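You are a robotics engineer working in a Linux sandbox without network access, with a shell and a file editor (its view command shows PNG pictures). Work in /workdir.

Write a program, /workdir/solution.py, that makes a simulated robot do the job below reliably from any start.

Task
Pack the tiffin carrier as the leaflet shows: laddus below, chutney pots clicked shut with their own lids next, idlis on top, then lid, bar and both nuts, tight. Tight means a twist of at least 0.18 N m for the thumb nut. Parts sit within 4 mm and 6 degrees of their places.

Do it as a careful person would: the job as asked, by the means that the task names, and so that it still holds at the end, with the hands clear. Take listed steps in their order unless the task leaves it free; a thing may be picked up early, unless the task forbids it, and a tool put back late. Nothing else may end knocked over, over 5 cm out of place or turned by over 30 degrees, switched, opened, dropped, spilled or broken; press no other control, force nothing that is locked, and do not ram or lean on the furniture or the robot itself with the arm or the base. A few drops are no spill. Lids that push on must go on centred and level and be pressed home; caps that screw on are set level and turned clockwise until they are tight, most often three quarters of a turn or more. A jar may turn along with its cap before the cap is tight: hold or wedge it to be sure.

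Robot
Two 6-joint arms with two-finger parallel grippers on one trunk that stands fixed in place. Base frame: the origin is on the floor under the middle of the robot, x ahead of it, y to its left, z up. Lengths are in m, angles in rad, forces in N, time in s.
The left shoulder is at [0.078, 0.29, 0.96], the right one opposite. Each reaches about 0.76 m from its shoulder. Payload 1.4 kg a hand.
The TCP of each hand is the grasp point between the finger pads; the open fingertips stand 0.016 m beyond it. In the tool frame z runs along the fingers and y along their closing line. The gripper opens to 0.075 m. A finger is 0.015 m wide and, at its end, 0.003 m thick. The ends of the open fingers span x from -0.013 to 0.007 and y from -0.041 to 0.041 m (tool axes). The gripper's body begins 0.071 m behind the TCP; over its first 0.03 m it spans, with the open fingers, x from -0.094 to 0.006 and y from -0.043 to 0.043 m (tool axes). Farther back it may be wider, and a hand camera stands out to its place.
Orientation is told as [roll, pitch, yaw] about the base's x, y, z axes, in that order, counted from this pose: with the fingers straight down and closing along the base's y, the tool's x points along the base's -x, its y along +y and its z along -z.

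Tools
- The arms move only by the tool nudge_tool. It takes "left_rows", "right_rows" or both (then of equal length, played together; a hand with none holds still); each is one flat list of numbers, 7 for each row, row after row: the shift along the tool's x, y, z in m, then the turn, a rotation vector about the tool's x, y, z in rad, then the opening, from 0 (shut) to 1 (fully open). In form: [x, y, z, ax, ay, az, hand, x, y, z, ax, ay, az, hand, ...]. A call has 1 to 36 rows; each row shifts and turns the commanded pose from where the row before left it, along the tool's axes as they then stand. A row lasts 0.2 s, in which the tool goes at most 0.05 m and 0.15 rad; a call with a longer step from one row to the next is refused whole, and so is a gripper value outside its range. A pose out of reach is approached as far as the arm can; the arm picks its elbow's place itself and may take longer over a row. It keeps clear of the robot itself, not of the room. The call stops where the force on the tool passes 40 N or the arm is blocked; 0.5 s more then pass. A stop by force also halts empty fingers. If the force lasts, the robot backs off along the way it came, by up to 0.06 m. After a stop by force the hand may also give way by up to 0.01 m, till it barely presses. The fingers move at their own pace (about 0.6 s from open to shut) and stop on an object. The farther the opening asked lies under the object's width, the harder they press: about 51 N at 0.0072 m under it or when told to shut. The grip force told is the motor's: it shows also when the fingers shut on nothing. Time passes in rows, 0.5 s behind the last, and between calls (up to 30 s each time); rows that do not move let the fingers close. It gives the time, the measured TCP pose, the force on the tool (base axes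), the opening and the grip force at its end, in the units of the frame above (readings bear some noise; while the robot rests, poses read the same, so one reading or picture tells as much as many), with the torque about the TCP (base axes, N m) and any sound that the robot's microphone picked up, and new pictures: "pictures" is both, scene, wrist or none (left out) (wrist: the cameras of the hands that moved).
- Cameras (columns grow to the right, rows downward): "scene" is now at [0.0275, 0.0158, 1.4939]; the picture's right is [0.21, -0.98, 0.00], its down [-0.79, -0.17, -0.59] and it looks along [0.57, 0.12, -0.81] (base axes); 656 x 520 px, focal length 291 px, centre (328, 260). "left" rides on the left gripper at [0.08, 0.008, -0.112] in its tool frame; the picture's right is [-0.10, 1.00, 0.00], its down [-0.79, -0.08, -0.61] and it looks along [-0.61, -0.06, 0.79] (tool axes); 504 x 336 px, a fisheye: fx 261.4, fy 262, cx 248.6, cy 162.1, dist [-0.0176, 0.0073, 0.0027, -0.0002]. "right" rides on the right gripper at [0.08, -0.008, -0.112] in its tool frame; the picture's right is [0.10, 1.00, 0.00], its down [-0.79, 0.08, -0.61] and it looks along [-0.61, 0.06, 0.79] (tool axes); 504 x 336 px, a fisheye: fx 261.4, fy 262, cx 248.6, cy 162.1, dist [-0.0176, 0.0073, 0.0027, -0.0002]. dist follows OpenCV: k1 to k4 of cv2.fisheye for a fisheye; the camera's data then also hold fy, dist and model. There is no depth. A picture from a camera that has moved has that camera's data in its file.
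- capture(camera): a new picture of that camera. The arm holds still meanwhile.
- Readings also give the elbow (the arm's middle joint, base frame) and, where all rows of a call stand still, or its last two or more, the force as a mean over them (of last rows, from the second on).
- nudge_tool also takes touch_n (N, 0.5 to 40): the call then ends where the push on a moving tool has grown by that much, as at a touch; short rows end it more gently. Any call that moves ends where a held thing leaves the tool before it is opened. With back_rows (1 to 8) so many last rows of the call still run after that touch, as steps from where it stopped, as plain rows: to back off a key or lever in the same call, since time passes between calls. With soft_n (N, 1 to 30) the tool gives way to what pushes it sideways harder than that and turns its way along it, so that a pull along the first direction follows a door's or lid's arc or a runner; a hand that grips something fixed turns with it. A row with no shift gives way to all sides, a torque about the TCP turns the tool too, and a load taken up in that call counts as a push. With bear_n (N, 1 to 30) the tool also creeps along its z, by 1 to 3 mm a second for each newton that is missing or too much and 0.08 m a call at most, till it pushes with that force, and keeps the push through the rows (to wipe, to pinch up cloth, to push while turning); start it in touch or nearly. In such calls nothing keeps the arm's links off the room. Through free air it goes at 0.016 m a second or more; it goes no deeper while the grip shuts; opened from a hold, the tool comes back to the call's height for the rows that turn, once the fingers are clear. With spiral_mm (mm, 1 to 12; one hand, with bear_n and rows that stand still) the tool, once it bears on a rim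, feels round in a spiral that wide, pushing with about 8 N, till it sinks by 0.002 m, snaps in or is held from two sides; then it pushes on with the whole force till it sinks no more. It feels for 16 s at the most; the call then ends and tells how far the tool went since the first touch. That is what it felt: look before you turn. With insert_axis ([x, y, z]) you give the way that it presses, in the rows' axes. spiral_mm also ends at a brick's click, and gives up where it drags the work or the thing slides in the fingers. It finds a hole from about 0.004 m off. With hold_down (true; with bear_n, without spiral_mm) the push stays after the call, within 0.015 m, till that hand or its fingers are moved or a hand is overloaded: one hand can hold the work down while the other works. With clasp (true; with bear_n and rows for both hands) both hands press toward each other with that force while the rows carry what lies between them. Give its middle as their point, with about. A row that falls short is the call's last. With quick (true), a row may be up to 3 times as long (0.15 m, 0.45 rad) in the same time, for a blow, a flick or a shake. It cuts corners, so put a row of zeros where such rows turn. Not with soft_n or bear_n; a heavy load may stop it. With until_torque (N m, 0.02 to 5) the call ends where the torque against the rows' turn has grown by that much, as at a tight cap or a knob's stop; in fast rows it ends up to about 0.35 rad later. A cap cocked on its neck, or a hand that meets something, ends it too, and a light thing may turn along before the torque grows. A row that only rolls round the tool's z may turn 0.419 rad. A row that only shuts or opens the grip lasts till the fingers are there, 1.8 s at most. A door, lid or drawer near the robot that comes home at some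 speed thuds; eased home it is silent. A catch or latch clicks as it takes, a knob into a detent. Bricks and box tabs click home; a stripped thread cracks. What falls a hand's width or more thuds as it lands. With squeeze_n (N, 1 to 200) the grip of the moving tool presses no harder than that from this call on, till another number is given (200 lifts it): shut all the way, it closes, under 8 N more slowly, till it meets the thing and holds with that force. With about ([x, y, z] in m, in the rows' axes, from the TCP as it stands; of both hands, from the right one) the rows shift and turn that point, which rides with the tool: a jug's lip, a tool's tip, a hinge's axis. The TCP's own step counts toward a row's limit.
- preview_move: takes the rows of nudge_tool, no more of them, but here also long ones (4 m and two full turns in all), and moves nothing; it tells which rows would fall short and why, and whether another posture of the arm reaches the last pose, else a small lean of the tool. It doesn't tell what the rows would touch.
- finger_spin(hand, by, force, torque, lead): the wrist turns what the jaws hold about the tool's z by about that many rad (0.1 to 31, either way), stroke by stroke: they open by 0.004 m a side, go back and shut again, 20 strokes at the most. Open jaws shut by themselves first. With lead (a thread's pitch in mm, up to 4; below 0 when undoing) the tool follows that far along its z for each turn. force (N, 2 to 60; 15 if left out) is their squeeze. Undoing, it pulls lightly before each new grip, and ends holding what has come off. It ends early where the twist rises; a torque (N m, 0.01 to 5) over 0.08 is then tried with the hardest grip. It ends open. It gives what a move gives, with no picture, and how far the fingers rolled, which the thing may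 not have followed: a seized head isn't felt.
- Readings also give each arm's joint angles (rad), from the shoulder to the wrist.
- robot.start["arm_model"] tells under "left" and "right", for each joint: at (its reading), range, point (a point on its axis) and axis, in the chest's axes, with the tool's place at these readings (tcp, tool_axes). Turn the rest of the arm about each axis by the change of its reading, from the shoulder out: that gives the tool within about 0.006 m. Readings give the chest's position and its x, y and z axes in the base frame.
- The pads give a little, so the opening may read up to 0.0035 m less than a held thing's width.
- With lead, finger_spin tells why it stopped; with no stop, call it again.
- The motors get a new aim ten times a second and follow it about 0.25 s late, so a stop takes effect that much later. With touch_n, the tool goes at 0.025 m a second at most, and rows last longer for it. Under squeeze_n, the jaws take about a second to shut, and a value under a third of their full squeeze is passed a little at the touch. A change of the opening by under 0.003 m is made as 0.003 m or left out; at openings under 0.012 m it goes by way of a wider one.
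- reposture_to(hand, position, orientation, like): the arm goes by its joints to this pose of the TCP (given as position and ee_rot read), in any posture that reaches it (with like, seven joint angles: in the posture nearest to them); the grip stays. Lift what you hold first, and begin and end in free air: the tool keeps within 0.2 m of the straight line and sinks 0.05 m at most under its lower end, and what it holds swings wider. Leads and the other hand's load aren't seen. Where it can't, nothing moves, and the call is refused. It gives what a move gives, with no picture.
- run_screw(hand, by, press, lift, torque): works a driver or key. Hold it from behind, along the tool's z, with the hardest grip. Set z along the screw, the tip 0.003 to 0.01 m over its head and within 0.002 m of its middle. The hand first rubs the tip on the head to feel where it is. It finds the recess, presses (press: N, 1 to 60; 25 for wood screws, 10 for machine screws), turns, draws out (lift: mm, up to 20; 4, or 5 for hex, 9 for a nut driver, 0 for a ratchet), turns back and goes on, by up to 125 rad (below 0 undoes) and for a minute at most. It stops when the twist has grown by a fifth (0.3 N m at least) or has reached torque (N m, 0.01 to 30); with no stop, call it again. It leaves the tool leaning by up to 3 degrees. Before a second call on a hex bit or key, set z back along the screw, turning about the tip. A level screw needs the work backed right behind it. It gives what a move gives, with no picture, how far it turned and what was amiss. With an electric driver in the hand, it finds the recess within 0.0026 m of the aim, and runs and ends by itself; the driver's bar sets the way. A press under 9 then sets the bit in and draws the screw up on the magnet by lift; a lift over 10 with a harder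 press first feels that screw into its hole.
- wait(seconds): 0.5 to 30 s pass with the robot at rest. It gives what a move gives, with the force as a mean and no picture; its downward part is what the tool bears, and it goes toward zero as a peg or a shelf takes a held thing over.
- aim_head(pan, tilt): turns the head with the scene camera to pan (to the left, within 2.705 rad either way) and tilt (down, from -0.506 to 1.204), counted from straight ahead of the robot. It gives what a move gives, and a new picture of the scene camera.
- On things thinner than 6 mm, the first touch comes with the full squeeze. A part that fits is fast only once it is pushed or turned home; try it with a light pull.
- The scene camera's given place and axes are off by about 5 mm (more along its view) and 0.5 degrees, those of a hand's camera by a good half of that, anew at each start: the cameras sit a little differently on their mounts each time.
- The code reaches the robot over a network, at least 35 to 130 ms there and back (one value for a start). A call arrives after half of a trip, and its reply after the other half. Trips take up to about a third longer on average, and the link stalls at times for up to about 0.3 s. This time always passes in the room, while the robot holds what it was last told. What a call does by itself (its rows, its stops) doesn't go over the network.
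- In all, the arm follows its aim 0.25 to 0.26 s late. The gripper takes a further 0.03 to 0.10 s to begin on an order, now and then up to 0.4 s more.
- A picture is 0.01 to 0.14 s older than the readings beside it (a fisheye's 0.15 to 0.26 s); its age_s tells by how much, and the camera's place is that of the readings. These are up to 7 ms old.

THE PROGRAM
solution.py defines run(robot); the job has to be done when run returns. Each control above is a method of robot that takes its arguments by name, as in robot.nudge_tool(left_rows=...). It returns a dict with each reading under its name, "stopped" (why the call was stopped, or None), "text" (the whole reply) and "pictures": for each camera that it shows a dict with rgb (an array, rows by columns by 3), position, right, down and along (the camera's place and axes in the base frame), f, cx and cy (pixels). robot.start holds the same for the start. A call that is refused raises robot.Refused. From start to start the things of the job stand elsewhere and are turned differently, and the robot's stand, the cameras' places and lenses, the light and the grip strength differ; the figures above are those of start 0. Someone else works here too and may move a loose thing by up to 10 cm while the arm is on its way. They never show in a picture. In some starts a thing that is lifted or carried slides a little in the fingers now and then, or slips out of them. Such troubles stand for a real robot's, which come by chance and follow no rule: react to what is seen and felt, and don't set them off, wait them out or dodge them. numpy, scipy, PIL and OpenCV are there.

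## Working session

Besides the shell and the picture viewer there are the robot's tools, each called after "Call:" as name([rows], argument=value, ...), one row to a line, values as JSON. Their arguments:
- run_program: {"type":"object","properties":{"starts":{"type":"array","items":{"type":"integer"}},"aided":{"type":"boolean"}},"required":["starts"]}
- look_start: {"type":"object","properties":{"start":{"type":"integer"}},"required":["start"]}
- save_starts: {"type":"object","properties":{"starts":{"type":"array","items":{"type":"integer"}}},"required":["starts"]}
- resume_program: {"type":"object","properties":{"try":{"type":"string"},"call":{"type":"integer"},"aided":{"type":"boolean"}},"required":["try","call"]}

Start 0 reads:
clock: 0.0
left_position: [0.2993, 0.1439, 1.0276]
left_ee_rot: [-0.023, -0.005, -0.012]
left_ft_force: [-0.2, -0.3, 0.1]
left_torque: [-0.03, 0.01, 0.0]
left_grip_width: 0.0749
left_grasp_force: 0.1
left_joint angles: [0.496, 0.202, 0.0, 1.412, 1.513, 1.553, 0.483]
left_elbow: [0.124, 0.265, 1.219]
right_position: [0.2647, -0.053, 0.9649]
right_ee_rot: [0.021, 0.011, 0.014]
right_ft_force: [-0.4, -0.5, -0.9]
right_torque: [0.06, 0.04, -0.04]
right_grip_width: 0.0749
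right_grasp_force: 0.1
right_joint angles: [0.773, 0.297, 0.0, 1.545, 1.295, 1.548, 0.761]
right_elbow: [0.1299, -0.232, 1.212]
chest position: [0.0001, 0.0, 0.9599]
chest axes: [[1.0, 0.0004, 0.0], [-0.0004, 1.0, 0.0], [0.0, 0.0, 1.0]]
head pan, tilt: [0.213, 0.944]
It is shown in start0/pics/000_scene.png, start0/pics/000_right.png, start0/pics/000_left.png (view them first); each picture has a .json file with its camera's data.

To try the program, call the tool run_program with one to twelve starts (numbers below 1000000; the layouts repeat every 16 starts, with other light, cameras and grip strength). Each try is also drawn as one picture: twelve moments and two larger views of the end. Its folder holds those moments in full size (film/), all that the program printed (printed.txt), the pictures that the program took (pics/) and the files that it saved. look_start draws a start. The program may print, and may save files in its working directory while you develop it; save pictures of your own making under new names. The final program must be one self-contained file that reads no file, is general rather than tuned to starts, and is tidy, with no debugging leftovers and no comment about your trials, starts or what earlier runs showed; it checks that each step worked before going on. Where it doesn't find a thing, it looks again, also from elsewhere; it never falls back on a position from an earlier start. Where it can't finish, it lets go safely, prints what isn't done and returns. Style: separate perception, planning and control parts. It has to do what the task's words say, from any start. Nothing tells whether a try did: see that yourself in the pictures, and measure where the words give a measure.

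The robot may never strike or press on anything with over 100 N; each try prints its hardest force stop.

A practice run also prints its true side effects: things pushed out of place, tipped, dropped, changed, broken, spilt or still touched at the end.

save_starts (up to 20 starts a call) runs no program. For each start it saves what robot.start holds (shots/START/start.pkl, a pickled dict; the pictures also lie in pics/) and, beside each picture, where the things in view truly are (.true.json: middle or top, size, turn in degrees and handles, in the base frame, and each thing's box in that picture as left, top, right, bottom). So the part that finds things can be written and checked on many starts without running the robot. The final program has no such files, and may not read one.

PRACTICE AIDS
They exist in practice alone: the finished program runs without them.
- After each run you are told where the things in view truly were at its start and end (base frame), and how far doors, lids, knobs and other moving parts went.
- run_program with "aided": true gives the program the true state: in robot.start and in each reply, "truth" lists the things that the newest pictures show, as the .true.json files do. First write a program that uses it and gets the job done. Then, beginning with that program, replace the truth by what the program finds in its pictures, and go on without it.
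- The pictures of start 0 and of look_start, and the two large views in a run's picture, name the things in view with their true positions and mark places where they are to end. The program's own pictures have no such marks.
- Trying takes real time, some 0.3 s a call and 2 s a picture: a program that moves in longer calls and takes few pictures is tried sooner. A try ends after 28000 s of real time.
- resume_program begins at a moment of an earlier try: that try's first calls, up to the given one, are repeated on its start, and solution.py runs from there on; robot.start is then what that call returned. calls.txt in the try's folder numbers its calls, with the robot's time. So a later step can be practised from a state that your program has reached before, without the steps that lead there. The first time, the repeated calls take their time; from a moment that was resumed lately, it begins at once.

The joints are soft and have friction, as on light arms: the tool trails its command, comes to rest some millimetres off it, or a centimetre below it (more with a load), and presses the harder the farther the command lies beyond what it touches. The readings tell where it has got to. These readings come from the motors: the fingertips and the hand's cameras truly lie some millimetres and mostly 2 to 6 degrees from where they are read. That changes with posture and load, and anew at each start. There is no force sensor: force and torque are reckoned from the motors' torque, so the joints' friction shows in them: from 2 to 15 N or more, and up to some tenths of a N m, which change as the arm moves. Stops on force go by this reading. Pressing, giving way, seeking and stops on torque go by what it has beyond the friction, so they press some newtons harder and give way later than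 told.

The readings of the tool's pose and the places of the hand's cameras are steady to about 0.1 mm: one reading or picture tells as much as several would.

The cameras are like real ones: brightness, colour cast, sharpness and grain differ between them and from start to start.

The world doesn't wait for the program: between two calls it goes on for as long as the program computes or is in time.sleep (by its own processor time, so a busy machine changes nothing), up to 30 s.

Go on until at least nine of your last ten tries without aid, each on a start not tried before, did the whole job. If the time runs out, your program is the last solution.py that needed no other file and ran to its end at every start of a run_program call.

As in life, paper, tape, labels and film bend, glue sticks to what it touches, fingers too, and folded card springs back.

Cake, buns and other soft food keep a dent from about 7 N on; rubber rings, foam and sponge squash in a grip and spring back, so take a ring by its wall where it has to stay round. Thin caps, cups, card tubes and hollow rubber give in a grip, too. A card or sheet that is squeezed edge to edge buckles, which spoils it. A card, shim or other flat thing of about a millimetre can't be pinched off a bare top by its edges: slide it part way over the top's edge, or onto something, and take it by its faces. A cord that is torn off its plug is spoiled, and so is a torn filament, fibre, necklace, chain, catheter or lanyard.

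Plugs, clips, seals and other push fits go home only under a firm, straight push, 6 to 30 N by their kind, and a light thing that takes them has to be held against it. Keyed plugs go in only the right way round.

```bash
cd /workdir && ls -laR . | head -60 && for f in start0/pics/*.json; do echo $f; cat $f; echo; done; nproc; free -g; python3 -c "import numpy, scipy, cv2, PIL; print(numpy.__version__, scipy.__version__, cv2.__version__, PIL.__version__)"; pip list 2>/dev/null
```

```text
.:
total 16
drwxr-xr-x  4 agent agent 4096 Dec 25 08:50 .
drwxr-xr-x 22 root  root  4096 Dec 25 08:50 ..
drwxr-xr-x  2 agent agent 4096 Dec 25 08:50 pics
drwxr-xr-x  3 agent agent 4096 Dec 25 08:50 start0

./pics:
total 8
drwxr-xr-x 2 agent agent 4096 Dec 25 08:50 .
drwxr-xr-x 4 agent agent 4096 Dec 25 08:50 ..

./start0:
total 12
drwxr-xr-x 3 agent agent 4096 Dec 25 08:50 .
drwxr-xr-x 4 agent agent 4096 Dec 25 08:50 ..
drwxr-xr-x 2 agent agent 4096 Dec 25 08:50 pics

./start0/pics:
total 956
drwxr-xr-x 2 agent agent   4096 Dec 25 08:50 .
drwxr-xr-x 3 agent agent   4096 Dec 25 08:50 ..
-rw-r--r-- 1 agent agent    276 Jan  1  1970 000_left.json
-rw-r--r-- 1 agent agent 235322 Jan  1  1970 000_left.png
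-rw-r--r-- 1 agent agent    275 Jan  1  1970 000_right.json
-rw-r--r-- 1 agent agent 254588 Jan  1  1970 000_right.png
-rw-r--r-- 1 agent agent    196 Jan  1  1970 000_scene.json
-rw-r--r-- 1 agent agent 462752 Jan  1  1970 000_scene.png
start0/pics/000_left.json
{"position": [0.2187, 0.1558, 1.139], "right": [0.1092, 0.9938, -0.0203], "down": [0.7828, -0.0734, 0.6178], "along": [0.6125, -0.0833, -0.7861], "f": 261.4, "cx": 248.6, "cy": 162.1, "fy": 262.0, "dist": [-0.0176, 0.0073, 0.0027, -0.0002], "model": "fisheye", "age_s": 0.233}
start0/pics/000_right.json
{"position": [0.1845, -0.0639, 1.0778], "right": [-0.1111, 0.9936, 0.0234], "down": [0.792, 0.0743, 0.6059], "along": [0.6003, 0.0858, -0.7951], "f": 261.4, "cx": 248.6, "cy": 162.1, "fy": 262.0, "dist": [-0.0176, 0.0073, 0.0027, -0.0002], "model": "fisheye", "age_s": 0.211}
start0/pics/000_scene.json
{"position": [0.0275, 0.0158, 1.4939], "right": [0.2109, -0.9775, 0.0], "down": [-0.7918, -0.1708, -0.5864], "along": [0.5732, 0.1237, -0.81], "f": 290.7, "cx": 328.0, "cy": 260.0, "age_s": 0.102}
2
               total        used        free      shared  buff/cache   available
Mem:               3           0           3           0           0           3
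Swap:              0           0           0
2.3.5 1.16.1 4.12.0 12.3.0
```

View /workdir/start0/pics/000_scene.png

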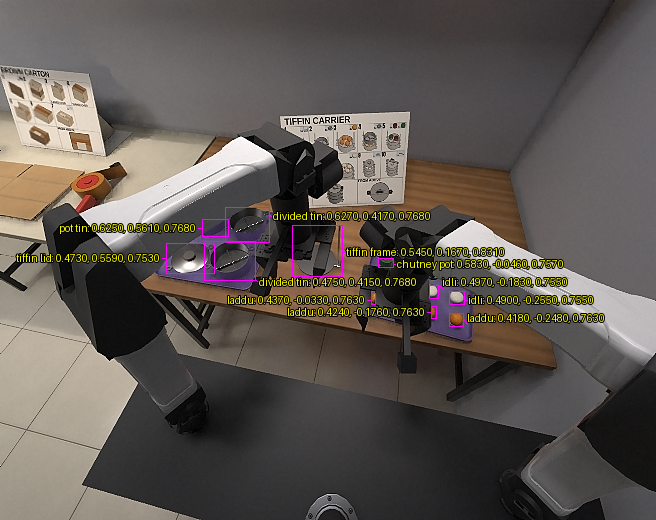

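View /workdir/start0/pics/000_right.png

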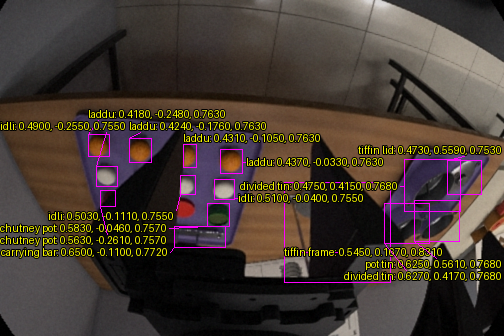

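View /workdir/start0/pics/000_left.png

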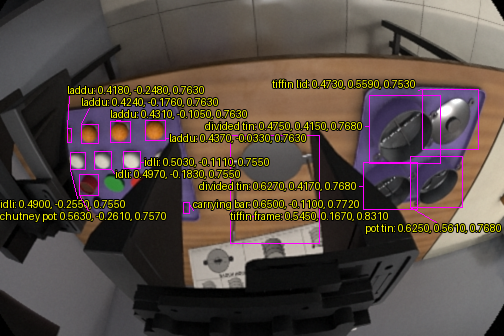

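Call:
save_starts(starts=[0,1,2,3,4,5,6,7,8,9,10,11,12,13,14,15])

```text
shots/0: start.pkl, pics/000_scene.true.json, pics/000_right.true.json, pics/000_left.true.json
shots/1: start.pkl, pics/000_scene.true.json, pics/000_right.true.json, pics/000_left.true.json
shots/2: start.pkl, pics/000_scene.true.json, pics/000_right.true.json, pics/000_left.true.json
shots/3: start.pkl, pics/000_scene.true.json, pics/000_right.true.json, pics/000_left.true.json
shots/4: start.pkl, pics/000_scene.true.json, pics/000_right.true.json, pics/000_left.true.json
shots/5: start.pkl, pics/000_scene.true.json, pics/000_right.true.json, pics/000_left.true.json
shots/6: start.pkl, pics/000_scene.true.json, pics/000_right.true.json, pics/000_left.true.json
shots/7: start.pkl, pics/000_scene.true.json, pics/000_right.true.json, pics/000_left.true.json
shots/8: start.pkl, pics/000_scene.true.json, pics/000_right.true.json, pics/000_left.true.json
shots/9: start.pkl, pics/000_scene.true.json, pics/000_right.true.json, pics/000_left.true.json
shots/10: start.pkl, pics/000_scene.true.json, pics/000_right.true.json, pics/000_left.true.json
shots/11: start.pkl, pics/000_scene.true.json, pics/000_right.true.json, pics/000_left.true.json
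shots/12: start.pkl, pics/000_scene.true.json, pics/000_right.true.json, pics/000_left.true.json
shots/13: start.pkl, pics/000_scene.true.json, pics/000_right.true.json, pics/000_left.true.json
shots/14: start.pkl, pics/000_scene.true.json, pics/000_right.true.json, pics/000_left.true.json
shots/15: start.pkl, pics/000_scene.true.json, pics/000_right.true.json, pics/000_left.true.json
```

Call:
look_start(start=1)

```text
clock: 0.0
left_position: [0.3053, 0.1377, 0.9639]
left_ee_rot: [-0.009, -0.014, -0.014]
left_ft_force: [-0.9, 0.4, -0.5]
left_torque: [0.01, -0.01, -0.04]
left_grip_width: 0.075
left_grasp_force: 0.1
left_joint angles: [0.513, 0.215, 0.0, 1.648, 1.262, 1.569, 0.499]
left_elbow: [0.126, 0.2629, 1.2181]
right_position: [0.2491, -0.1041, 1.0156]
right_ee_rot: [0.023, 0.009, 0.017]
right_ft_force: [0.4, -0.2, -0.1]
right_torque: [0.01, -0.02, 0.02]
right_grip_width: 0.075
right_grasp_force: 0.0
right_joint angles: [0.688, 0.126, 0.0, 1.553, 1.457, 1.548, 0.672]
right_elbow: [0.1009, -0.266, 1.2221]
chest position: [-0.0, -0.0001, 0.9601]
chest axes: [[1.0, 0.0004, 0.0], [-0.0004, 1.0, 0.0], [0.0, 0.0, 1.0]]
head pan, tilt: [0.283, 1.086]
pictures: runs/002_start1/pics/000_scene.png, runs/002_start1/pics/000_right.png, runs/002_start1/pics/000_left.png
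```

```bash
cd /workdir && python3 -c "
import pickle, json, numpy as np
s=pickle.load(open('shots/0/start.pkl','rb'))
for k,v in s.items():
    if k=='pictures':
        for c,p in v.items():
            print(c,{kk:(vv.shape if hasattr(vv,'shape') and vv.ndim>1 else vv) for kk,vv in p.items()})
    else: print(k,':',v)
"; for c in scene left right; do echo $c; cat shots/0/pics/000_$c.true.json; echo; done; ls shots/0 shots/0/pics
```

```text
stopped : None
text : clock: 0.0
left_position: [0.2993, 0.1439, 1.0276]
left_ee_rot: [-0.023, -0.005, -0.012]
left_ft_force: [-0.2, -0.3, 0.1]
left_torque: [-0.03, 0.01, 0.0]
left_grip_width: 0.0749
left_grasp_force: 0.1
left_joint angles: [0.496, 0.202, 0.0, 1.412, 1.513, 1.553, 0.483]
left_elbow: [0.124, 0.265, 1.219]
right_position: [0.2647, -0.053, 0.9649]
right_ee_rot: [0.021, 0.011, 0.014]
right_ft_force: [-0.4, -0.5, -0.9]
right_torque: [0.06, 0.04, -0.04]
right_grip_width: 0.0749
right_grasp_force: 0.1
right_joint angles: [0.773, 0.297, 0.0, 1.545, 1.295, 1.548, 0.761]
right_elbow: [0.1299, -0.232, 1.212]
chest position: [0.0001, 0.0, 0.9599]
chest axes: [[1.0, 0.0004, 0.0], [-0.0004, 1.0, 0.0], [0.0, 0.0, 1.0]]
head pan, tilt: [0.213, 0.944]
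clock : 0.0
left_position : [0.2993, 0.1439, 1.0276]
left_ee_rot : [-0.023, -0.005, -0.012]
left_ft_force : [-0.2, -0.3, 0.1]
left_torque : [-0.03, 0.01, 0.0]
left_grip_width : 0.0749
left_grasp_force : 0.1
left_joint angles : [0.496, 0.202, 0.0, 1.412, 1.513, 1.553, 0.483]
left_elbow : [0.124, 0.265, 1.219]
right_position : [0.2647, -0.053, 0.9649]
right_ee_rot : [0.021, 0.011, 0.014]
right_ft_force : [-0.4, -0.5, -0.9]
right_torque : [0.06, 0.04, -0.04]
right_grip_width : 0.0749
right_grasp_force : 0.1
right_joint angles : [0.773, 0.297, 0.0, 1.545, 1.295, 1.548, 0.761]
right_elbow : [0.1299, -0.232, 1.212]
chest position : [0.0001, 0.0, 0.9599]
chest axes : [[1.0, 0.0004, 0.0], [-0.0004, 1.0, 0.0], [0.0, 0.0, 1.0]]
head pan, tilt : [0.213, 0.944]
scene {'position': array([0.0275, 0.0158, 1.4939]), 'right': array([ 0.2109, -0.9775,  0.    ]), 'down': array([-0.7918, -0.1708, -0.5864]), 'along': array([ 0.5732,  0.1237, -0.81  ]), 'f': 290.7, 'cx': 328.0, 'cy': 260.0, 'age_s': 0.102, 'rgb': (520, 656, 3)}
right {'position': array([ 0.1845, -0.0639,  1.0778]), 'right': array([-0.1111,  0.9936,  0.0234]), 'down': array([0.792 , 0.0743, 0.6059]), 'along': array([ 0.6003,  0.0858, -0.7951]), 'f': 261.4, 'cx': 248.6, 'cy': 162.1, 'fy': 262.0, 'dist': array([-0.0176,  0.0073,  0.0027, -0.0002]), 'model': 'fisheye', 'age_s': 0.211, 'rgb': (336, 504, 3)}
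left {'position': array([0.2187, 0.1558, 1.139 ]), 'right': array([ 0.1092,  0.9938, -0.0203]), 'down': array([ 0.7828, -0.0734,  0.6178]), 'along': array([ 0.6125, -0.0833, -0.7861]), 'f': 261.4, 'cx': 248.6, 'cy': 162.1, 'fy': 262.0, 'dist': array([-0.0176,  0.0073,  0.0027, -0.0002]), 'model': 'fisheye', 'age_s': 0.233, 'rgb': (336, 504, 3)}
arm_model : {'left': {'at': [0.49585, 0.20176, 0.0, 1.41145, 1.51372, 1.55282, 0.48311], 'range': [[-2.58309, 3.01942], [-1.53589, 2.05949], [0.0, 0.0], [0.03491, 3.05433], [-1.53589, 1.53589], [0.03491, 3.10669], [-2.05949, 2.05949]], 'point': [[0.06, 0.3, -0.0409], [0.0776, 0.2905, 0.0], [0.0776, 0.2905, 0.0], [0.1241, 0.2653, 0.2586], [0.3417, 0.1476, 0.3082], [0.3774, 0.1284, 0.2348], [0.3428, 0.1463, 0.1989]], 'axis': [[0.0, 0.0, -1.0], [0.4757, 0.8796, 0.0], [0.0, 0.0, 0.0], [0.4757, 0.8796, 0.0], [0.4757, 0.8796, 0.0], [0.8795, -0.4757, 0.0146], [-0.0043, 0.0228, 0.9997]], 'slides': [False, False, False, False, False, False, False], 'tcp': [0.2993, 0.1439, 0.0678], 'tool_axes': [[-0.9999, 0.0127, -0.0046], [0.0128, 0.9997, -0.0227], [0.0043, -0.0228, -0.9997]]}, 'right': {'at': [0.77283, 0.29671, 0.0, 1.54444, 1.29416, 1.54811, 0.76009], 'range': [[-2.58309, 3.01942], [-1.53589, 2.05949], [0.0, 0.0], [0.03491, 3.05433], [-1.53589, 1.53589], [0.03491, 3.10669], [-2.05949, 2.05949]], 'point': [[0.06, -0.3, -0.0409], [0.0743, -0.286, 0.0], [0.0743, -0.286, 0.0], [0.1296, -0.2321, 0.2525], [0.3101, -0.0561, 0.2448], [0.3387, -0.0282, 0.1711], [0.31, -0.0551, 0.1355]], 'axis': [[0.0, 0.0, 1.0], [-0.6981, 0.716, 0.0], [0.0, 0.0, 0.0], [-0.6981, 0.716, 0.0], [-0.6981, 0.716, 0.0], [-0.716, -0.6981, -0.0061], [-0.0115, 0.0206, -0.9997]], 'slides': [False, False, False, False, False, False, False], 'tcp': [0.2645, -0.053, 0.0051], 'tool_axes':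 [[-0.9999, -0.0128, 0.0112], [-0.0126, 0.9997, 0.0207], [-0.0115, 0.0206, -0.9997]]}}
scene
{"time_s": 0.0, "things": [{"name": "tiffin frame", "centre": [0.545, 0.167, 0.831], "size": [0.158, 0.12, 0.181], "yaw": -90.0, "tilt": 0, "foot_top_z": [0.74, 0.921], "box": [292, 225, 342, 276]}, {"name": "divided tin", "centre": [0.475, 0.415, 0.768], "size": [0.155, 0.117, 0.048], "yaw": -49.0, "tilt": 0, "foot_top_z": [0.744, 0.792], "box": [204, 241, 255, 280]}, {"name": "pot tin", "centre": [0.625, 0.561, 0.768], "size": [0.155, 0.117, 0.048], "yaw": -39.0, "tilt": 0, "foot_top_z": [0.744, 0.792], "box": [202, 219, 228, 236]}, {"name": "divided tin", "centre": [0.627, 0.417, 0.768], "size": [0.155, 0.117, 0.048], "yaw": -47.0, "tilt": 0, "foot_top_z": [0.744, 0.792], "box": [225, 207, 269, 242]}, {"name": "tiffin lid", "centre": [0.473, 0.559, 0.753], "size": [0.155, 0.116, 0.019], "yaw": -41.0, "tilt": 0, "foot_top_z": [0.744, 0.763], "box": [166, 243, 214, 273]}, {"name": "laddu", "centre": [0.437, -0.033, 0.763], "size": [0.035, 0.035, 0.035], "yaw": -95.0, "tilt": 0, "foot_top_z": [0.746, 0.781], "box": [371, 293, 375, 304]}, {"name": "idli", "centre": [0.51, -0.04, 0.755], "size": [0.038, 0.038, 0.023], "yaw": -95.0, "tilt": 0, "foot_top_z": [0.744, 0.767]}, {"name": "laddu", "centre": [0.431, -0.105, 0.763], "size": [0.035, 0.035, 0.035], "yaw": -95.0, "tilt": 0, "foot_top_z": [0.746, 0.781]}, {"name": "idli", "centre": [0.503, -0.111, 0.755], "size": [0.038, 0.038, 0.023], "yaw": -95.0, "tilt": 0, "foot_top_z": [0.744, 0.767]}, {"name": "laddu", "centre": [0.424, -0.176, 0.763], "size": [0.035, 0.035, 0.035], "yaw": -95.0, "tilt": 0, "foot_top_z": [0.746, 0.781], "box": [431, 306, 436, 318]}, {"name": "idli", "centre": [0.497, -0.183, 0.755], "size": [0.038, 0.038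, 0.023], "yaw": -95.0, "tilt": 0, "foot_top_z": [0.744, 0.767], "box": [429, 285, 438, 298]}, {"name": "laddu", "centre": [0.418, -0.248, 0.763], "size": [0.035, 0.035, 0.035], "yaw": -95.0, "tilt": 0, "foot_top_z": [0.746, 0.781], "box": [449, 313, 463, 326]}, {"name": "idli", "centre": [0.49, -0.255, 0.755], "size": [0.038, 0.038, 0.023], "yaw": -95.0, "tilt": 0, "foot_top_z": [0.744, 0.767], "box": [449, 291, 464, 304]}, {"name": "chutney pot", "centre": [0.583, -0.046, 0.757], "size": [0.043, 0.043, 0.027], "yaw": -95.0, "tilt": 0, "foot_top_z": [0.744, 0.771], "box": [378, 258, 393, 267]}, {"name": "chutney pot", "centre": [0.563, -0.261, 0.757], "size": [0.043, 0.043, 0.027], "yaw": -95.0, "tilt": 0, "foot_top_z": [0.744, 0.771]}, {"name": "carrying bar", "centre": [0.65, -0.11, 0.772], "size": [0.159, 0.022, 0.055], "yaw": -95.0, "tilt": 0, "foot_top_z": [0.744, 0.799]}]}
left
{"time_s": 0.0, "things": [{"name": "tiffin frame", "centre": [0.545, 0.167, 0.831], "size": [0.158, 0.12, 0.181], "yaw": -90.0, "tilt": 0, "foot_top_z": [0.74, 0.921], "box": [230, 135, 319, 243]}, {"name": "divided tin", "centre": [0.475, 0.415, 0.768], "size": [0.155, 0.117, 0.048], "yaw": -49.0, "tilt": 0, "foot_top_z": [0.744, 0.792], "box": [369, 95, 440, 163]}, {"name": "pot tin", "centre": [0.625, 0.561, 0.768], "size": [0.155, 0.117, 0.048], "yaw": -39.0, "tilt": 0, "foot_top_z": [0.744, 0.792], "box": [410, 156, 462, 207]}, {"name": "divided tin", "centre": [0.627, 0.417, 0.768], "size": [0.155, 0.117, 0.048], "yaw": -47.0, "tilt": 0, "foot_top_z": [0.744, 0.792], "box": [363, 162, 417, 209]}, {"name": "tiffin lid", "centre": [0.473, 0.559, 0.753], "size": [0.155, 0.116, 0.019], "yaw": -41.0, "tilt": 0, "foot_top_z": [0.744, 0.763], "box": [422, 89, 478, 149]}, {"name": "laddu", "centre":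 [0.437, -0.033, 0.763], "size": [0.035, 0.035, 0.035], "yaw": -95.0, "tilt": 0, "foot_top_z": [0.746, 0.781], "box": [145, 120, 165, 140]}, {"name": "idli", "centre": [0.51, -0.04, 0.755], "size": [0.038, 0.038, 0.023], "yaw": -95.0, "tilt": 0, "foot_top_z": [0.744, 0.767]}, {"name": "laddu", "centre": [0.431, -0.105, 0.763], "size": [0.035, 0.035, 0.035], "yaw": -95.0, "tilt": 0, "foot_top_z": [0.746, 0.781], "box": [110, 121, 130, 142]}, {"name": "idli", "centre": [0.503, -0.111, 0.755], "size": [0.038, 0.038, 0.023], "yaw": -95.0, "tilt": 0, "foot_top_z": [0.744, 0.767], "box": [123, 151, 140, 168]}, {"name": "laddu", "centre": [0.424, -0.176, 0.763], "size": [0.035, 0.035, 0.035], "yaw": -95.0, "tilt": 0, "foot_top_z": [0.746, 0.781], "box": [81, 124, 98, 143]}, {"name": "idli", "centre": [0.497, -0.183, 0.755], "size": [0.038, 0.038, 0.023], "yaw": -95.0, "tilt": 0, "foot_top_z": [0.744, 0.767], "box": [94, 151, 111, 169]}, {"name": "laddu", "centre": [0.418, -0.248, 0.763], "size": [0.035, 0.035, 0.035], "yaw": -95.0, "tilt": 0, "foot_top_z": [0.746, 0.781], "box": [67, 128, 71, 142]}, {"name": "idli", "centre": [0.49, -0.255, 0.755], "size": [0.038, 0.038, 0.023], "yaw": -95.0, "tilt": 0, "foot_top_z": [0.744, 0.767], "box": [70, 152, 85, 169]}, {"name": "chutney pot", "centre": [0.583, -0.046, 0.757], "size": [0.043, 0.043, 0.027], "yaw": -95.0, "tilt": 0, "foot_top_z": [0.744, 0.771]}, {"name": "chutney pot", "centre": [0.563, -0.261, 0.757], "size": [0.043, 0.043, 0.027], "yaw": -95.0, "tilt": 0, "foot_top_z": [0.744, 0.771], "box": [79, 174, 98, 195]}, {"name": "carrying bar", "centre": [0.65, -0.11, 0.772], "size": [0.159, 0.022, 0.055], "yaw": -95.0, "tilt": 0, "foot_top_z": [0.744, 0.799], "box": [183, 202, 189, 213]}]}
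right
{"time_s": 0.0, "things": [{"name": "tiffin frame", "centre": [0.545, 0.167, 0.831], "size": [0.158, 0.12, 0.181], "yaw": -90.0, "tilt": 0, "foot_top_z": [0.74, 0.921], "box": [284, 182, 390, 282]}, {"name": "divided tin", "centre": [0.475, 0.415, 0.768], "size": [0.155, 0.117, 0.048], "yaw": -49.0, "tilt": 0, "foot_top_z": [0.744, 0.792], "box": [404, 159, 460, 211]}, {"name": "pot tin", "centre": [0.625, 0.561, 0.768], "size": [0.155, 0.117, 0.048], "yaw": -39.0, "tilt": 0, "foot_top_z": [0.744, 0.792], "box": [414, 200, 459, 241]}, {"name": "divided tin", "centre": [0.627, 0.417, 0.768], "size": [0.155, 0.117, 0.048], "yaw": -47.0, "tilt": 0, "foot_top_z": [0.744, 0.792], "box": [384, 203, 429, 243]}, {"name": "tiffin lid", "centre": [0.473, 0.559, 0.753], "size": [0.155, 0.116, 0.019], "yaw": -41.0, "tilt": 0, "foot_top_z": [0.744, 0.763], "box": [447, 160, 481, 194]}, {"name": "laddu", "centre": [0.437, -0.033, 0.763], "size": [0.035, 0.035, 0.035], "yaw": -95.0, "tilt": 0, "foot_top_z": [0.746, 0.781], "box": [220, 149, 242, 173]}, {"name": "idli", "centre": [0.51, -0.04, 0.755], "size": [0.038, 0.038, 0.023], "yaw": -95.0, "tilt": 0, "foot_top_z": [0.744, 0.767], "box": [214, 179, 234, 199]}, {"name": "laddu", "centre": [0.431, -0.105, 0.763], "size": [0.035, 0.035, 0.035], "yaw": -95.0, "tilt": 0, "foot_top_z": [0.746, 0.781], "box": [183, 144, 196, 167]}, {"name": "idli", "centre": [0.503, -0.111, 0.755], "size": [0.038, 0.038, 0.023], "yaw": -95.0, "tilt": 0, "foot_top_z": [0.744, 0.767], "box": [180, 175, 195, 194]}, {"name": "laddu", "centre": [0.424, -0.176, 0.763], "size": [0.035, 0.035, 0.035], "yaw": -95.0, "tilt": 0, "foot_top_z": [0.746, 0.781], "box": [129, 138, 151, 162]}, {"name": "idli", "centre": [0.497, -0.183, 0.755], "size": [0.038, 0.038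, 0.023], "yaw": -95.0, "tilt": 0, "foot_top_z": [0.744, 0.767]}, {"name": "laddu", "centre": [0.418, -0.248, 0.763], "size": [0.035, 0.035, 0.035], "yaw": -95.0, "tilt": 0, "foot_top_z": [0.746, 0.781], "box": [88, 134, 109, 156]}, {"name": "idli", "centre": [0.49, -0.255, 0.755], "size": [0.038, 0.038, 0.023], "yaw": -95.0, "tilt": 0, "foot_top_z": [0.744, 0.767], "box": [96, 166, 117, 186]}, {"name": "chutney pot", "centre": [0.583, -0.046, 0.757], "size": [0.043, 0.043, 0.027], "yaw": -95.0, "tilt": 0, "foot_top_z": [0.744, 0.771], "box": [207, 203, 229, 226]}, {"name": "chutney pot", "centre": [0.563, -0.261, 0.757], "size": [0.043, 0.043, 0.027], "yaw": -95.0, "tilt": 0, "foot_top_z": [0.744, 0.771], "box": [100, 190, 115, 206]}, {"name": "carrying bar", "centre": [0.65, -0.11, 0.772], "size": [0.159, 0.022, 0.055], "yaw": -95.0, "tilt": 0, "foot_top_z": [0.744, 0.799], "box": [174, 226, 225, 247]}]}
shots/0:
pics
start.pkl

shots/0/pics:
000_left.json
000_left.png
000_left.true.json
000_right.json
000_right.png
000_right.true.json
000_scene.json
000_scene.png
000_scene.true.json
```

View /workdir/runs/002_start1/pics/000_scene.png

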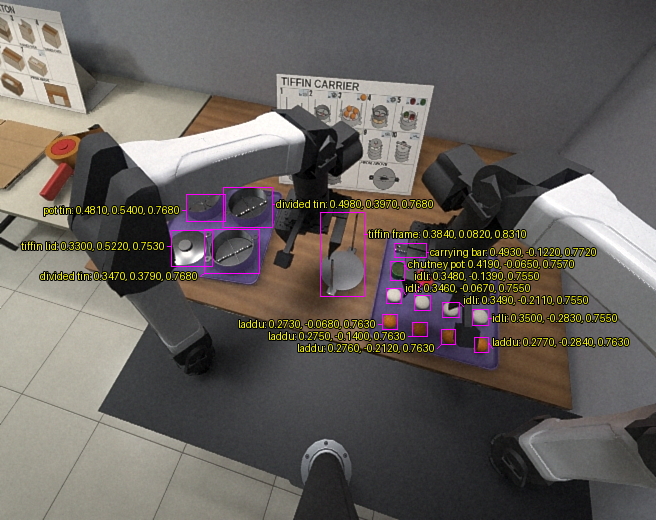

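```bash
cd /workdir && mkdir -p dev && python3 -c "
import pickle, json, numpy as np, cv2
ims=[]
for i in range(16):
    s=pickle.load(open(f'shots/{i}/start.pkl','rb'))
    im=s['pictures']['scene']['rgb'][...,::-1].copy()
    cv2.putText(im,str(i),(10,30),0,1,(0,255,255),2)
    ims.append(im[40:420,60:620].copy())
    cv2.putText(ims[-1],str(i),(10,30),0,1,(0,255,255),2)
    seen={}
    for c in ['scene','left','right']:
        for t in json.load(open(f'shots/{i}/pics/000_{c}.true.json'))['things']:
            seen[(t['name'],tuple(t['centre']))]=t
    print('---',i,s['head pan, tilt'],s['left_position'],s['right_position'])
    for k,t in sorted(seen.items()):
        if t['name'] in('laddu','idli'): continue
        print('   ',t['name'],t['centre'],t['size'],t['yaw'],t['foot_top_z'], {a:b for a,b in t.items() if a not in('name','centre','size','yaw','foot_top_z','box','tilt')})
    print('    laddu',[t['centre'][:2] for k,t in sorted(seen.items()) if t['name']=='laddu'])
    print('    idli',[t['centre'][:2] for k,t in sorted(seen.items()) if t['name']=='idli'])
for j in range(2):
    m=np.vstack([np.hstack(ims[8*j+r*2:8*j+r*2+2]) for r in range(4)])
    cv2.imwrite(f'dev/mont{j}.png',m)
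"
```

```text
--- 0 [0.213, 0.944] [0.2993, 0.1439, 1.0276] [0.2647, -0.053, 0.9649]
    carrying bar [0.65, -0.11, 0.772] [0.159, 0.022, 0.055] -95.0 [0.744, 0.799] {}
    chutney pot [0.563, -0.261, 0.757] [0.043, 0.043, 0.027] -95.0 [0.744, 0.771] {}
    chutney pot [0.583, -0.046, 0.757] [0.043, 0.043, 0.027] -95.0 [0.744, 0.771] {}
    divided tin [0.475, 0.415, 0.768] [0.155, 0.117, 0.048] -49.0 [0.744, 0.792] {}
    divided tin [0.627, 0.417, 0.768] [0.155, 0.117, 0.048] -47.0 [0.744, 0.792] {}
    pot tin [0.625, 0.561, 0.768] [0.155, 0.117, 0.048] -39.0 [0.744, 0.792] {}
    tiffin frame [0.545, 0.167, 0.831] [0.158, 0.12, 0.181] -90.0 [0.74, 0.921] {}
    tiffin lid [0.473, 0.559, 0.753] [0.155, 0.116, 0.019] -41.0 [0.744, 0.763] {}
    laddu [[0.418, -0.248], [0.424, -0.176], [0.431, -0.105], [0.437, -0.033]]
    idli [[0.49, -0.255], [0.497, -0.183], [0.503, -0.111], [0.51, -0.04]]
--- 1 [0.283, 1.086] [0.3053, 0.1377, 0.9639] [0.2491, -0.1041, 1.0156]
    carrying bar [0.493, -0.122, 0.772] [0.159, 0.022, 0.055] -89.0 [0.744, 0.799] {}
    chutney pot [0.419, -0.065, 0.757] [0.043, 0.043, 0.027] -89.0 [0.744, 0.771] {}
    chutney pot [0.423, -0.281, 0.757] [0.043, 0.043, 0.027] -89.0 [0.744, 0.771] {}
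    divided tin [0.347, 0.379, 0.768] [0.155, 0.117, 0.048] -43.0 [0.744, 0.792] {}
    divided tin [0.498, 0.397, 0.768] [0.155, 0.117, 0.048] -41.0 [0.744, 0.792] {}
    pot tin [0.481, 0.54, 0.768] [0.155, 0.117, 0.048] -33.0 [0.744, 0.792] {}
    tiffin frame [0.384, 0.082, 0.831] [0.158, 0.12, 0.181] -9.0 [0.74, 0.921] {}
    tiffin lid [0.33, 0.522, 0.753] [0.155, 0.116, 0.019] -35.0 [0.744, 0.763] {}
    laddu [[0.273, -0.068], [0.275, -0.14], [0.276, -0.212], [0.277, -0.284]]
    idli [[0.346, -0.067], [0.348, -0.139], [0.349, -0.211], [0.35, -0.283]]
--- 2 [0.274, 1.011] [0.3223, 0.0919, 0.9648] [0.3026, -0.1392, 0.9643]
    carrying bar [0.607, -0.171, 0.772] [0.159, 0.022, 0.055] -81.0 [0.744, 0.799] {}
    chutney pot [0.526, -0.125, 0.757] [0.043, 0.043, 0.027] -81.0 [0.744, 0.771] {}
    chutney pot [0.561, -0.339, 0.757] [0.043, 0.043, 0.027] -81.0 [0.744, 0.771] {}
    divided tin [0.424, 0.318, 0.768] [0.155, 0.117, 0.048] -50.0 [0.744, 0.792] {}
    divided tin [0.576, 0.318, 0.768] [0.155, 0.117, 0.048] -48.0 [0.744, 0.792] {}
    pot tin [0.576, 0.462, 0.768] [0.155, 0.117, 0.048] -40.0 [0.744, 0.792] {}
    tiffin frame [0.47, 0.076, 0.831] [0.158, 0.12, 0.181] 45.0 [0.74, 0.921] {}
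    tiffin lid [0.424, 0.462, 0.753] [0.155, 0.116, 0.019] -42.0 [0.744, 0.763] {}
    laddu [[0.382, -0.149], [0.393, -0.22], [0.405, -0.291], [0.417, -0.362]]
    idli [[0.454, -0.137], [0.477, -0.279], [0.483, -0.22], [0.489, -0.35]]
--- 3 [0.002, 1.005] [0.2726, 0.0378, 0.9665] [0.2184, -0.5106, 0.9614]
    carrying bar [0.589, -0.262, 0.772] [0.159, 0.022, 0.055] -89.0 [0.744, 0.799] {}
    chutney pot [0.515, -0.206, 0.757] [0.043, 0.043, 0.027] -89.0 [0.744, 0.771] {}
    chutney pot [0.519, -0.422, 0.757] [0.043, 0.043, 0.027] -89.0 [0.744, 0.771] {}
    divided tin [0.449, 0.213, 0.768] [0.155, 0.117, 0.048] -51.0 [0.744, 0.792] {}
    divided tin [0.601, 0.209, 0.768] [0.155, 0.117, 0.048] -49.0 [0.744, 0.792] {}
    pot tin [0.605, 0.353, 0.768] [0.155, 0.117, 0.048] -41.0 [0.744, 0.792] {}
    tiffin frame [0.578, -0.034, 0.831] [0.158, 0.12, 0.181] 155.0 [0.74, 0.921] {}
    tiffin lid [0.453, 0.357, 0.753] [0.155, 0.116, 0.019] -43.0 [0.744, 0.763] {}
    laddu [[0.369, -0.208], [0.37, -0.28], [0.372, -0.352], [0.373, -0.424]]
    idli [[0.436, -0.27], [0.442, -0.207], [0.445, -0.351], [0.446, -0.423]]
--- 4 [0.054, 0.967] [0.2651, 0.0611, 1.0073] [0.2267, -0.5015, 0.9609]
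    carrying bar [0.607, -0.249, 0.772] [0.159, 0.022, 0.055] -96.0 [0.744, 0.799] {}
    chutney pot [0.519, -0.399, 0.757] [0.043, 0.043, 0.027] -96.0 [0.744, 0.771] {}
    chutney pot [0.54, -0.184, 0.757] [0.043, 0.043, 0.027] -96.0 [0.744, 0.771] {}
    divided tin [0.451, 0.237, 0.768] [0.155, 0.117, 0.048] -42.0 [0.744, 0.792] {}
    divided tin [0.602, 0.258, 0.768] [0.155, 0.117, 0.048] -40.0 [0.744, 0.792] {}
    pot tin [0.582, 0.4, 0.768] [0.155, 0.117, 0.048] -32.0 [0.744, 0.792] {}
    tiffin frame [0.505, 0.0, 0.831] [0.158, 0.12, 0.181] -128.0 [0.74, 0.921] {}
    tiffin lid [0.431, 0.379, 0.753] [0.155, 0.116, 0.019] -34.0 [0.744, 0.763] {}
    laddu [[0.373, -0.384], [0.381, -0.313], [0.388, -0.241], [0.395, -0.169]]
    idli [[0.445, -0.248], [0.446, -0.392], [0.453, -0.32], [0.467, -0.177]]
--- 5 [0.04, 0.93] [0.3168, 0.0999, 0.9652] [0.23, -0.4945, 0.9619]
    carrying bar [0.601, -0.214, 0.772] [0.159, 0.022, 0.055] -80.0 [0.744, 0.799] {}
    chutney pot [0.519, -0.17, 0.757] [0.043, 0.043, 0.027] -80.0 [0.744, 0.771] {}
    chutney pot [0.556, -0.382, 0.757] [0.043, 0.043, 0.027] -80.0 [0.744, 0.771] {}
    divided tin [0.414, 0.25, 0.768] [0.155, 0.117, 0.048] -54.0 [0.744, 0.792] {}
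    divided tin [0.565, 0.239, 0.768] [0.155, 0.117, 0.048] -52.0 [0.744, 0.792] {}
    pot tin [0.576, 0.382, 0.768] [0.155, 0.117, 0.048] -44.0 [0.744, 0.792] {}
    tiffin frame [0.497, 0.016, 0.831] [0.158, 0.12, 0.181] 149.0 [0.74, 0.921] {}
    tiffin lid [0.424, 0.393, 0.753] [0.155, 0.116, 0.019] -46.0 [0.744, 0.763] {}
    laddu [[0.375, -0.194], [0.388, -0.265], [0.4, -0.336], [0.412, -0.407]]
    idli [[0.447, -0.182], [0.457, -0.317], [0.463, -0.24], [0.484, -0.395]]
--- 6 [0.012, 0.812] [0.2692, 0.0216, 0.995] [0.2167, -0.5139, 1.0154]
    carrying bar [0.649, -0.271, 0.772] [0.159, 0.022, 0.055] -86.0 [0.744, 0.799] {}
    chutney pot [0.572, -0.218, 0.757] [0.043, 0.043, 0.027] -86.0 [0.744, 0.771] {}
    chutney pot [0.587, -0.434, 0.757] [0.043, 0.043, 0.027] -86.0 [0.744, 0.771] {}
    divided tin [0.464, 0.215, 0.768] [0.155, 0.117, 0.048] -58.0 [0.744, 0.792] {}
    divided tin [0.615, 0.195, 0.768] [0.155, 0.117, 0.048] -56.0 [0.744, 0.792] {}
    pot tin [0.634, 0.337, 0.768] [0.155, 0.117, 0.048] -48.0 [0.744, 0.792] {}
    tiffin frame [0.538, -0.036, 0.831] [0.158, 0.12, 0.181] 34.0 [0.74, 0.921] {}
    tiffin lid [0.484, 0.358, 0.753] [0.155, 0.116, 0.019] -50.0 [0.744, 0.763] {}
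    laddu [[0.426, -0.229], [0.431, -0.301], [0.436, -0.372], [0.441, -0.444]]
    idli [[0.498, -0.353], [0.499, -0.223], [0.504, -0.295], [0.514, -0.439]]
--- 7 [0.206, 1.033] [0.3109, 0.1186, 0.9902] [0.3389, -0.2035, 0.965]
    carrying bar [0.606, -0.174, 0.772] [0.159, 0.022, 0.055] -93.0 [0.744, 0.799] {}
    chutney pot [0.526, -0.328, 0.757] [0.043, 0.043, 0.027] -93.0 [0.744, 0.771] {}
    chutney pot [0.536, -0.113, 0.757] [0.043, 0.043, 0.027] -93.0 [0.744, 0.771] {}
    divided tin [0.434, 0.372, 0.768] [0.155, 0.117, 0.048] -58.0 [0.744, 0.792] {}
    divided tin [0.585, 0.352, 0.768] [0.155, 0.117, 0.048] -56.0 [0.744, 0.792] {}
    pot tin [0.604, 0.494, 0.768] [0.155, 0.117, 0.048] -48.0 [0.744, 0.792] {}
    tiffin frame [0.482, 0.057, 0.831] [0.158, 0.12, 0.181] -87.0 [0.74, 0.921] {}
    tiffin lid [0.454, 0.515, 0.753] [0.155, 0.116, 0.019] -50.0 [0.744, 0.763] {}
    laddu [[0.38, -0.322], [0.383, -0.25], [0.387, -0.178], [0.39, -0.106]]
    idli [[0.453, -0.325], [0.457, -0.271], [0.459, -0.181], [0.463, -0.109]]
--- 8 [0.042, 1.005] [0.3206, 0.087, 0.966] [0.2364, -0.4904, 1.0111]
    carrying bar [0.623, -0.231, 0.772] [0.159, 0.022, 0.055] -95.0 [0.744, 0.799] {}
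    chutney pot [0.537, -0.382, 0.757] [0.043, 0.043, 0.027] -95.0 [0.744, 0.771] {}
    chutney pot [0.555, -0.167, 0.757] [0.043, 0.043, 0.027] -95.0 [0.744, 0.771] {}
    divided tin [0.441, 0.267, 0.768] [0.155, 0.117, 0.048] -52.0 [0.744, 0.792] {}
    divided tin [0.593, 0.262, 0.768] [0.155, 0.117, 0.048] -50.0 [0.744, 0.792] {}
    pot tin [0.597, 0.406, 0.768] [0.155, 0.117, 0.048] -42.0 [0.744, 0.792] {}
    tiffin frame [0.57, 0.011, 0.831] [0.158, 0.12, 0.181] -111.0 [0.74, 0.921] {}
    tiffin lid [0.445, 0.411, 0.753] [0.155, 0.116, 0.019] -44.0 [0.744, 0.763] {}
    laddu [[0.391, -0.37], [0.398, -0.298], [0.404, -0.227], [0.41, -0.155]]
    idli [[0.464, -0.376], [0.47, -0.305], [0.476, -0.233], [0.482, -0.161]]
--- 9 [0.319, 1.042] [0.3008, 0.1461, 1.0157] [0.3108, -0.1178, 0.9651]
    carrying bar [0.544, -0.116, 0.772] [0.159, 0.022, 0.055] -89.0 [0.744, 0.799] {}
    chutney pot [0.47, -0.06, 0.757] [0.043, 0.043, 0.027] -89.0 [0.744, 0.771] {}
    chutney pot [0.474, -0.276, 0.757] [0.043, 0.043, 0.027] -89.0 [0.744, 0.771] {}
    divided tin [0.368, 0.382, 0.768] [0.155, 0.117, 0.048] -52.0 [0.744, 0.792] {}
    divided tin [0.52, 0.375, 0.768] [0.155, 0.117, 0.048] -50.0 [0.744, 0.792] {}
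    pot tin [0.526, 0.519, 0.768] [0.155, 0.117, 0.048] -42.0 [0.744, 0.792] {}
    tiffin frame [0.498, 0.151, 0.831] [0.158, 0.12, 0.181] 89.0 [0.74, 0.921] {}
    tiffin lid [0.374, 0.526, 0.753] [0.155, 0.116, 0.019] -44.0 [0.744, 0.763] {}
    laddu [[0.324, -0.063], [0.325, -0.135], [0.327, -0.207], [0.328, -0.279]]
    idli [[0.397, -0.061], [0.398, -0.133], [0.4, -0.205], [0.401, -0.277]]
--- 10 [0.12, 0.918] [0.3115, 0.1198, 0.9907] [0.2574, -0.4647, 0.9617]
    carrying bar [0.557, -0.148, 0.772] [0.159, 0.022, 0.055] -86.0 [0.744, 0.799] {}
    chutney pot [0.48, -0.095, 0.757] [0.043, 0.043, 0.027] -86.0 [0.744, 0.771] {}
    chutney pot [0.496, -0.311, 0.757] [0.043, 0.043, 0.027] -86.0 [0.744, 0.771] {}
    divided tin [0.387, 0.318, 0.768] [0.155, 0.117, 0.048] -49.0 [0.744, 0.792] {}
    divided tin [0.539, 0.322, 0.768] [0.155, 0.117, 0.048] -47.0 [0.744, 0.792] {}
    pot tin [0.536, 0.466, 0.768] [0.155, 0.117, 0.048] -39.0 [0.744, 0.792] {}
    tiffin frame [0.431, 0.106, 0.831] [0.158, 0.12, 0.181] -62.0 [0.74, 0.921] {}
    tiffin lid [0.384, 0.462, 0.753] [0.155, 0.116, 0.019] -41.0 [0.744, 0.763] {}
    laddu [[0.335, -0.106], [0.34, -0.178], [0.345, -0.25], [0.351, -0.321]]
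    idli [[0.407, -0.189], [0.408, -0.101], [0.418, -0.244], [0.423, -0.316]]
--- 11 [0.269, 1.025] [0.3103, 0.126, 0.9644] [0.3185, -0.0974, 0.9655]
    carrying bar [0.558, -0.125, 0.772] [0.159, 0.022, 0.055] -91.0 [0.744, 0.799] {}
    chutney pot [0.481, -0.282, 0.757] [0.043, 0.043, 0.027] -91.0 [0.744, 0.771] {}
    chutney pot [0.486, -0.066, 0.757] [0.043, 0.043, 0.027] -91.0 [0.744, 0.771] {}
    divided tin [0.396, 0.367, 0.768] [0.155, 0.117, 0.048] -47.0 [0.744, 0.792] {}
    divided tin [0.547, 0.376, 0.768] [0.155, 0.117, 0.048] -45.0 [0.744, 0.792] {}
    pot tin [0.54, 0.519, 0.768] [0.155, 0.117, 0.048] -37.0 [0.744, 0.792] {}
    tiffin frame [0.441, 0.14, 0.831] [0.158, 0.12, 0.181] -127.0 [0.74, 0.921] {}
    tiffin lid [0.388, 0.511, 0.753] [0.155, 0.116, 0.019] -39.0 [0.744, 0.763] {}
    laddu [[0.335, -0.278], [0.337, -0.206], [0.339, -0.134], [0.34, -0.062]]
    idli [[0.392, -0.118], [0.408, -0.28], [0.41, -0.208], [0.413, -0.064]]
--- 12 [0.202, 0.986] [0.2935, 0.1604, 1.0227] [0.2576, -0.08, 0.9995]
    carrying bar [0.597, -0.126, 0.772] [0.159, 0.022, 0.055] -87.0 [0.744, 0.799] {}
    chutney pot [0.521, -0.072, 0.757] [0.043, 0.043, 0.027] -87.0 [0.744, 0.771] {}
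    chutney pot [0.532, -0.287, 0.757] [0.043, 0.043, 0.027] -87.0 [0.744, 0.771] {}
    divided tin [0.421, 0.416, 0.768] [0.155, 0.117, 0.048] -61.0 [0.744, 0.792] {}
    divided tin [0.57, 0.387, 0.768] [0.155, 0.117, 0.048] -59.0 [0.744, 0.792] {}
    pot tin [0.598, 0.528, 0.768] [0.155, 0.117, 0.048] -51.0 [0.744, 0.792] {}
    tiffin frame [0.52, 0.136, 0.831] [0.158, 0.12, 0.181] 16.0 [0.74, 0.921] {}
    tiffin lid [0.448, 0.557, 0.753] [0.155, 0.116, 0.019] -53.0 [0.744, 0.763] {}
    laddu [[0.376, -0.079], [0.379, -0.151], [0.383, -0.223], [0.387, -0.295]]
    idli [[0.448, -0.075], [0.452, -0.147], [0.456, -0.219], [0.459, -0.291]]
--- 13 [0.267, 0.894] [0.3145, 0.2426, 0.9636] [0.3179, -0.0967, 0.9656]
    carrying bar [0.577, -0.072, 0.772] [0.159, 0.022, 0.055] -90.0 [0.744, 0.799] {}
    chutney pot [0.504, -0.014, 0.757] [0.043, 0.043, 0.027] -90.0 [0.744, 0.771] {}
    chutney pot [0.505, -0.23, 0.757] [0.043, 0.043, 0.027] -90.0 [0.744, 0.771] {}
    divided tin [0.364, 0.404, 0.768] [0.155, 0.117, 0.048] -52.0 [0.744, 0.792] {}
    divided tin [0.516, 0.399, 0.768] [0.155, 0.117, 0.048] -50.0 [0.744, 0.792] {}
    pot tin [0.521, 0.543, 0.768] [0.155, 0.117, 0.048] -42.0 [0.744, 0.792] {}
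    tiffin frame [0.445, 0.164, 0.831] [0.158, 0.12, 0.181] 53.0 [0.74, 0.921] {}
    tiffin lid [0.369, 0.548, 0.753] [0.155, 0.116, 0.019] -44.0 [0.744, 0.763] {}
    laddu [[0.358, -0.159], [0.358, -0.087], [0.358, -0.015], [0.359, -0.231]]
    idli [[0.431, -0.158], [0.431, -0.086], [0.431, -0.014], [0.432, -0.23]]
--- 14 [0.061, 1.016] [0.2719, 0.0433, 0.9661] [0.3246, -0.2238, 1.0089]
    carrying bar [0.56, -0.222, 0.772] [0.159, 0.022, 0.055] -96.0 [0.744, 0.799] {}
    chutney pot [0.471, -0.371, 0.757] [0.043, 0.043, 0.027] -96.0 [0.744, 0.771] {}
    chutney pot [0.493, -0.157, 0.757] [0.043, 0.043, 0.027] -96.0 [0.744, 0.771] {}
    divided tin [0.351, 0.227, 0.768] [0.155, 0.117, 0.048] -54.0 [0.744, 0.792] {}
    divided tin [0.503, 0.217, 0.768] [0.155, 0.117, 0.048] -52.0 [0.744, 0.792] {}
    pot tin [0.512, 0.361, 0.768] [0.155, 0.117, 0.048] -44.0 [0.744, 0.792] {}
    tiffin frame [0.528, 0.015, 0.831] [0.158, 0.12, 0.181] 11.0 [0.74, 0.921] {}
    tiffin lid [0.361, 0.371, 0.753] [0.155, 0.116, 0.019] -46.0 [0.744, 0.763] {}
    laddu [[0.325, -0.356], [0.333, -0.285], [0.34, -0.213], [0.348, -0.142]]
    idli [[0.391, -0.287], [0.398, -0.364], [0.401, -0.225], [0.42, -0.149]]
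--- 15 [0.37, 1.063] [0.349, 0.192, 0.9649] [0.2689, -0.0645, 0.9634]
    carrying bar [0.556, -0.121, 0.772] [0.159, 0.022, 0.055] -97.0 [0.744, 0.799] {}
    chutney pot [0.464, -0.268, 0.757] [0.043, 0.043, 0.027] -97.0 [0.744, 0.771] {}
    chutney pot [0.491, -0.054, 0.757] [0.043, 0.043, 0.027] -97.0 [0.744, 0.771] {}
    divided tin [0.347, 0.382, 0.768] [0.155, 0.117, 0.048] -51.0 [0.744, 0.792] {}
    divided tin [0.499, 0.379, 0.768] [0.155, 0.117, 0.048] -49.0 [0.744, 0.792] {}
    pot tin [0.501, 0.523, 0.768] [0.155, 0.117, 0.048] -41.0 [0.744, 0.792] {}
    tiffin frame [0.444, 0.153, 0.831] [0.158, 0.12, 0.181] -6.0 [0.74, 0.921] {}
    tiffin lid [0.349, 0.526, 0.753] [0.155, 0.116, 0.019] -43.0 [0.744, 0.763] {}
    laddu [[0.319, -0.25], [0.328, -0.178], [0.337, -0.107], [0.346, -0.035]]
    idli [[0.391, -0.259], [0.401, -0.188], [0.41, -0.116], [0.419, -0.045]]
```

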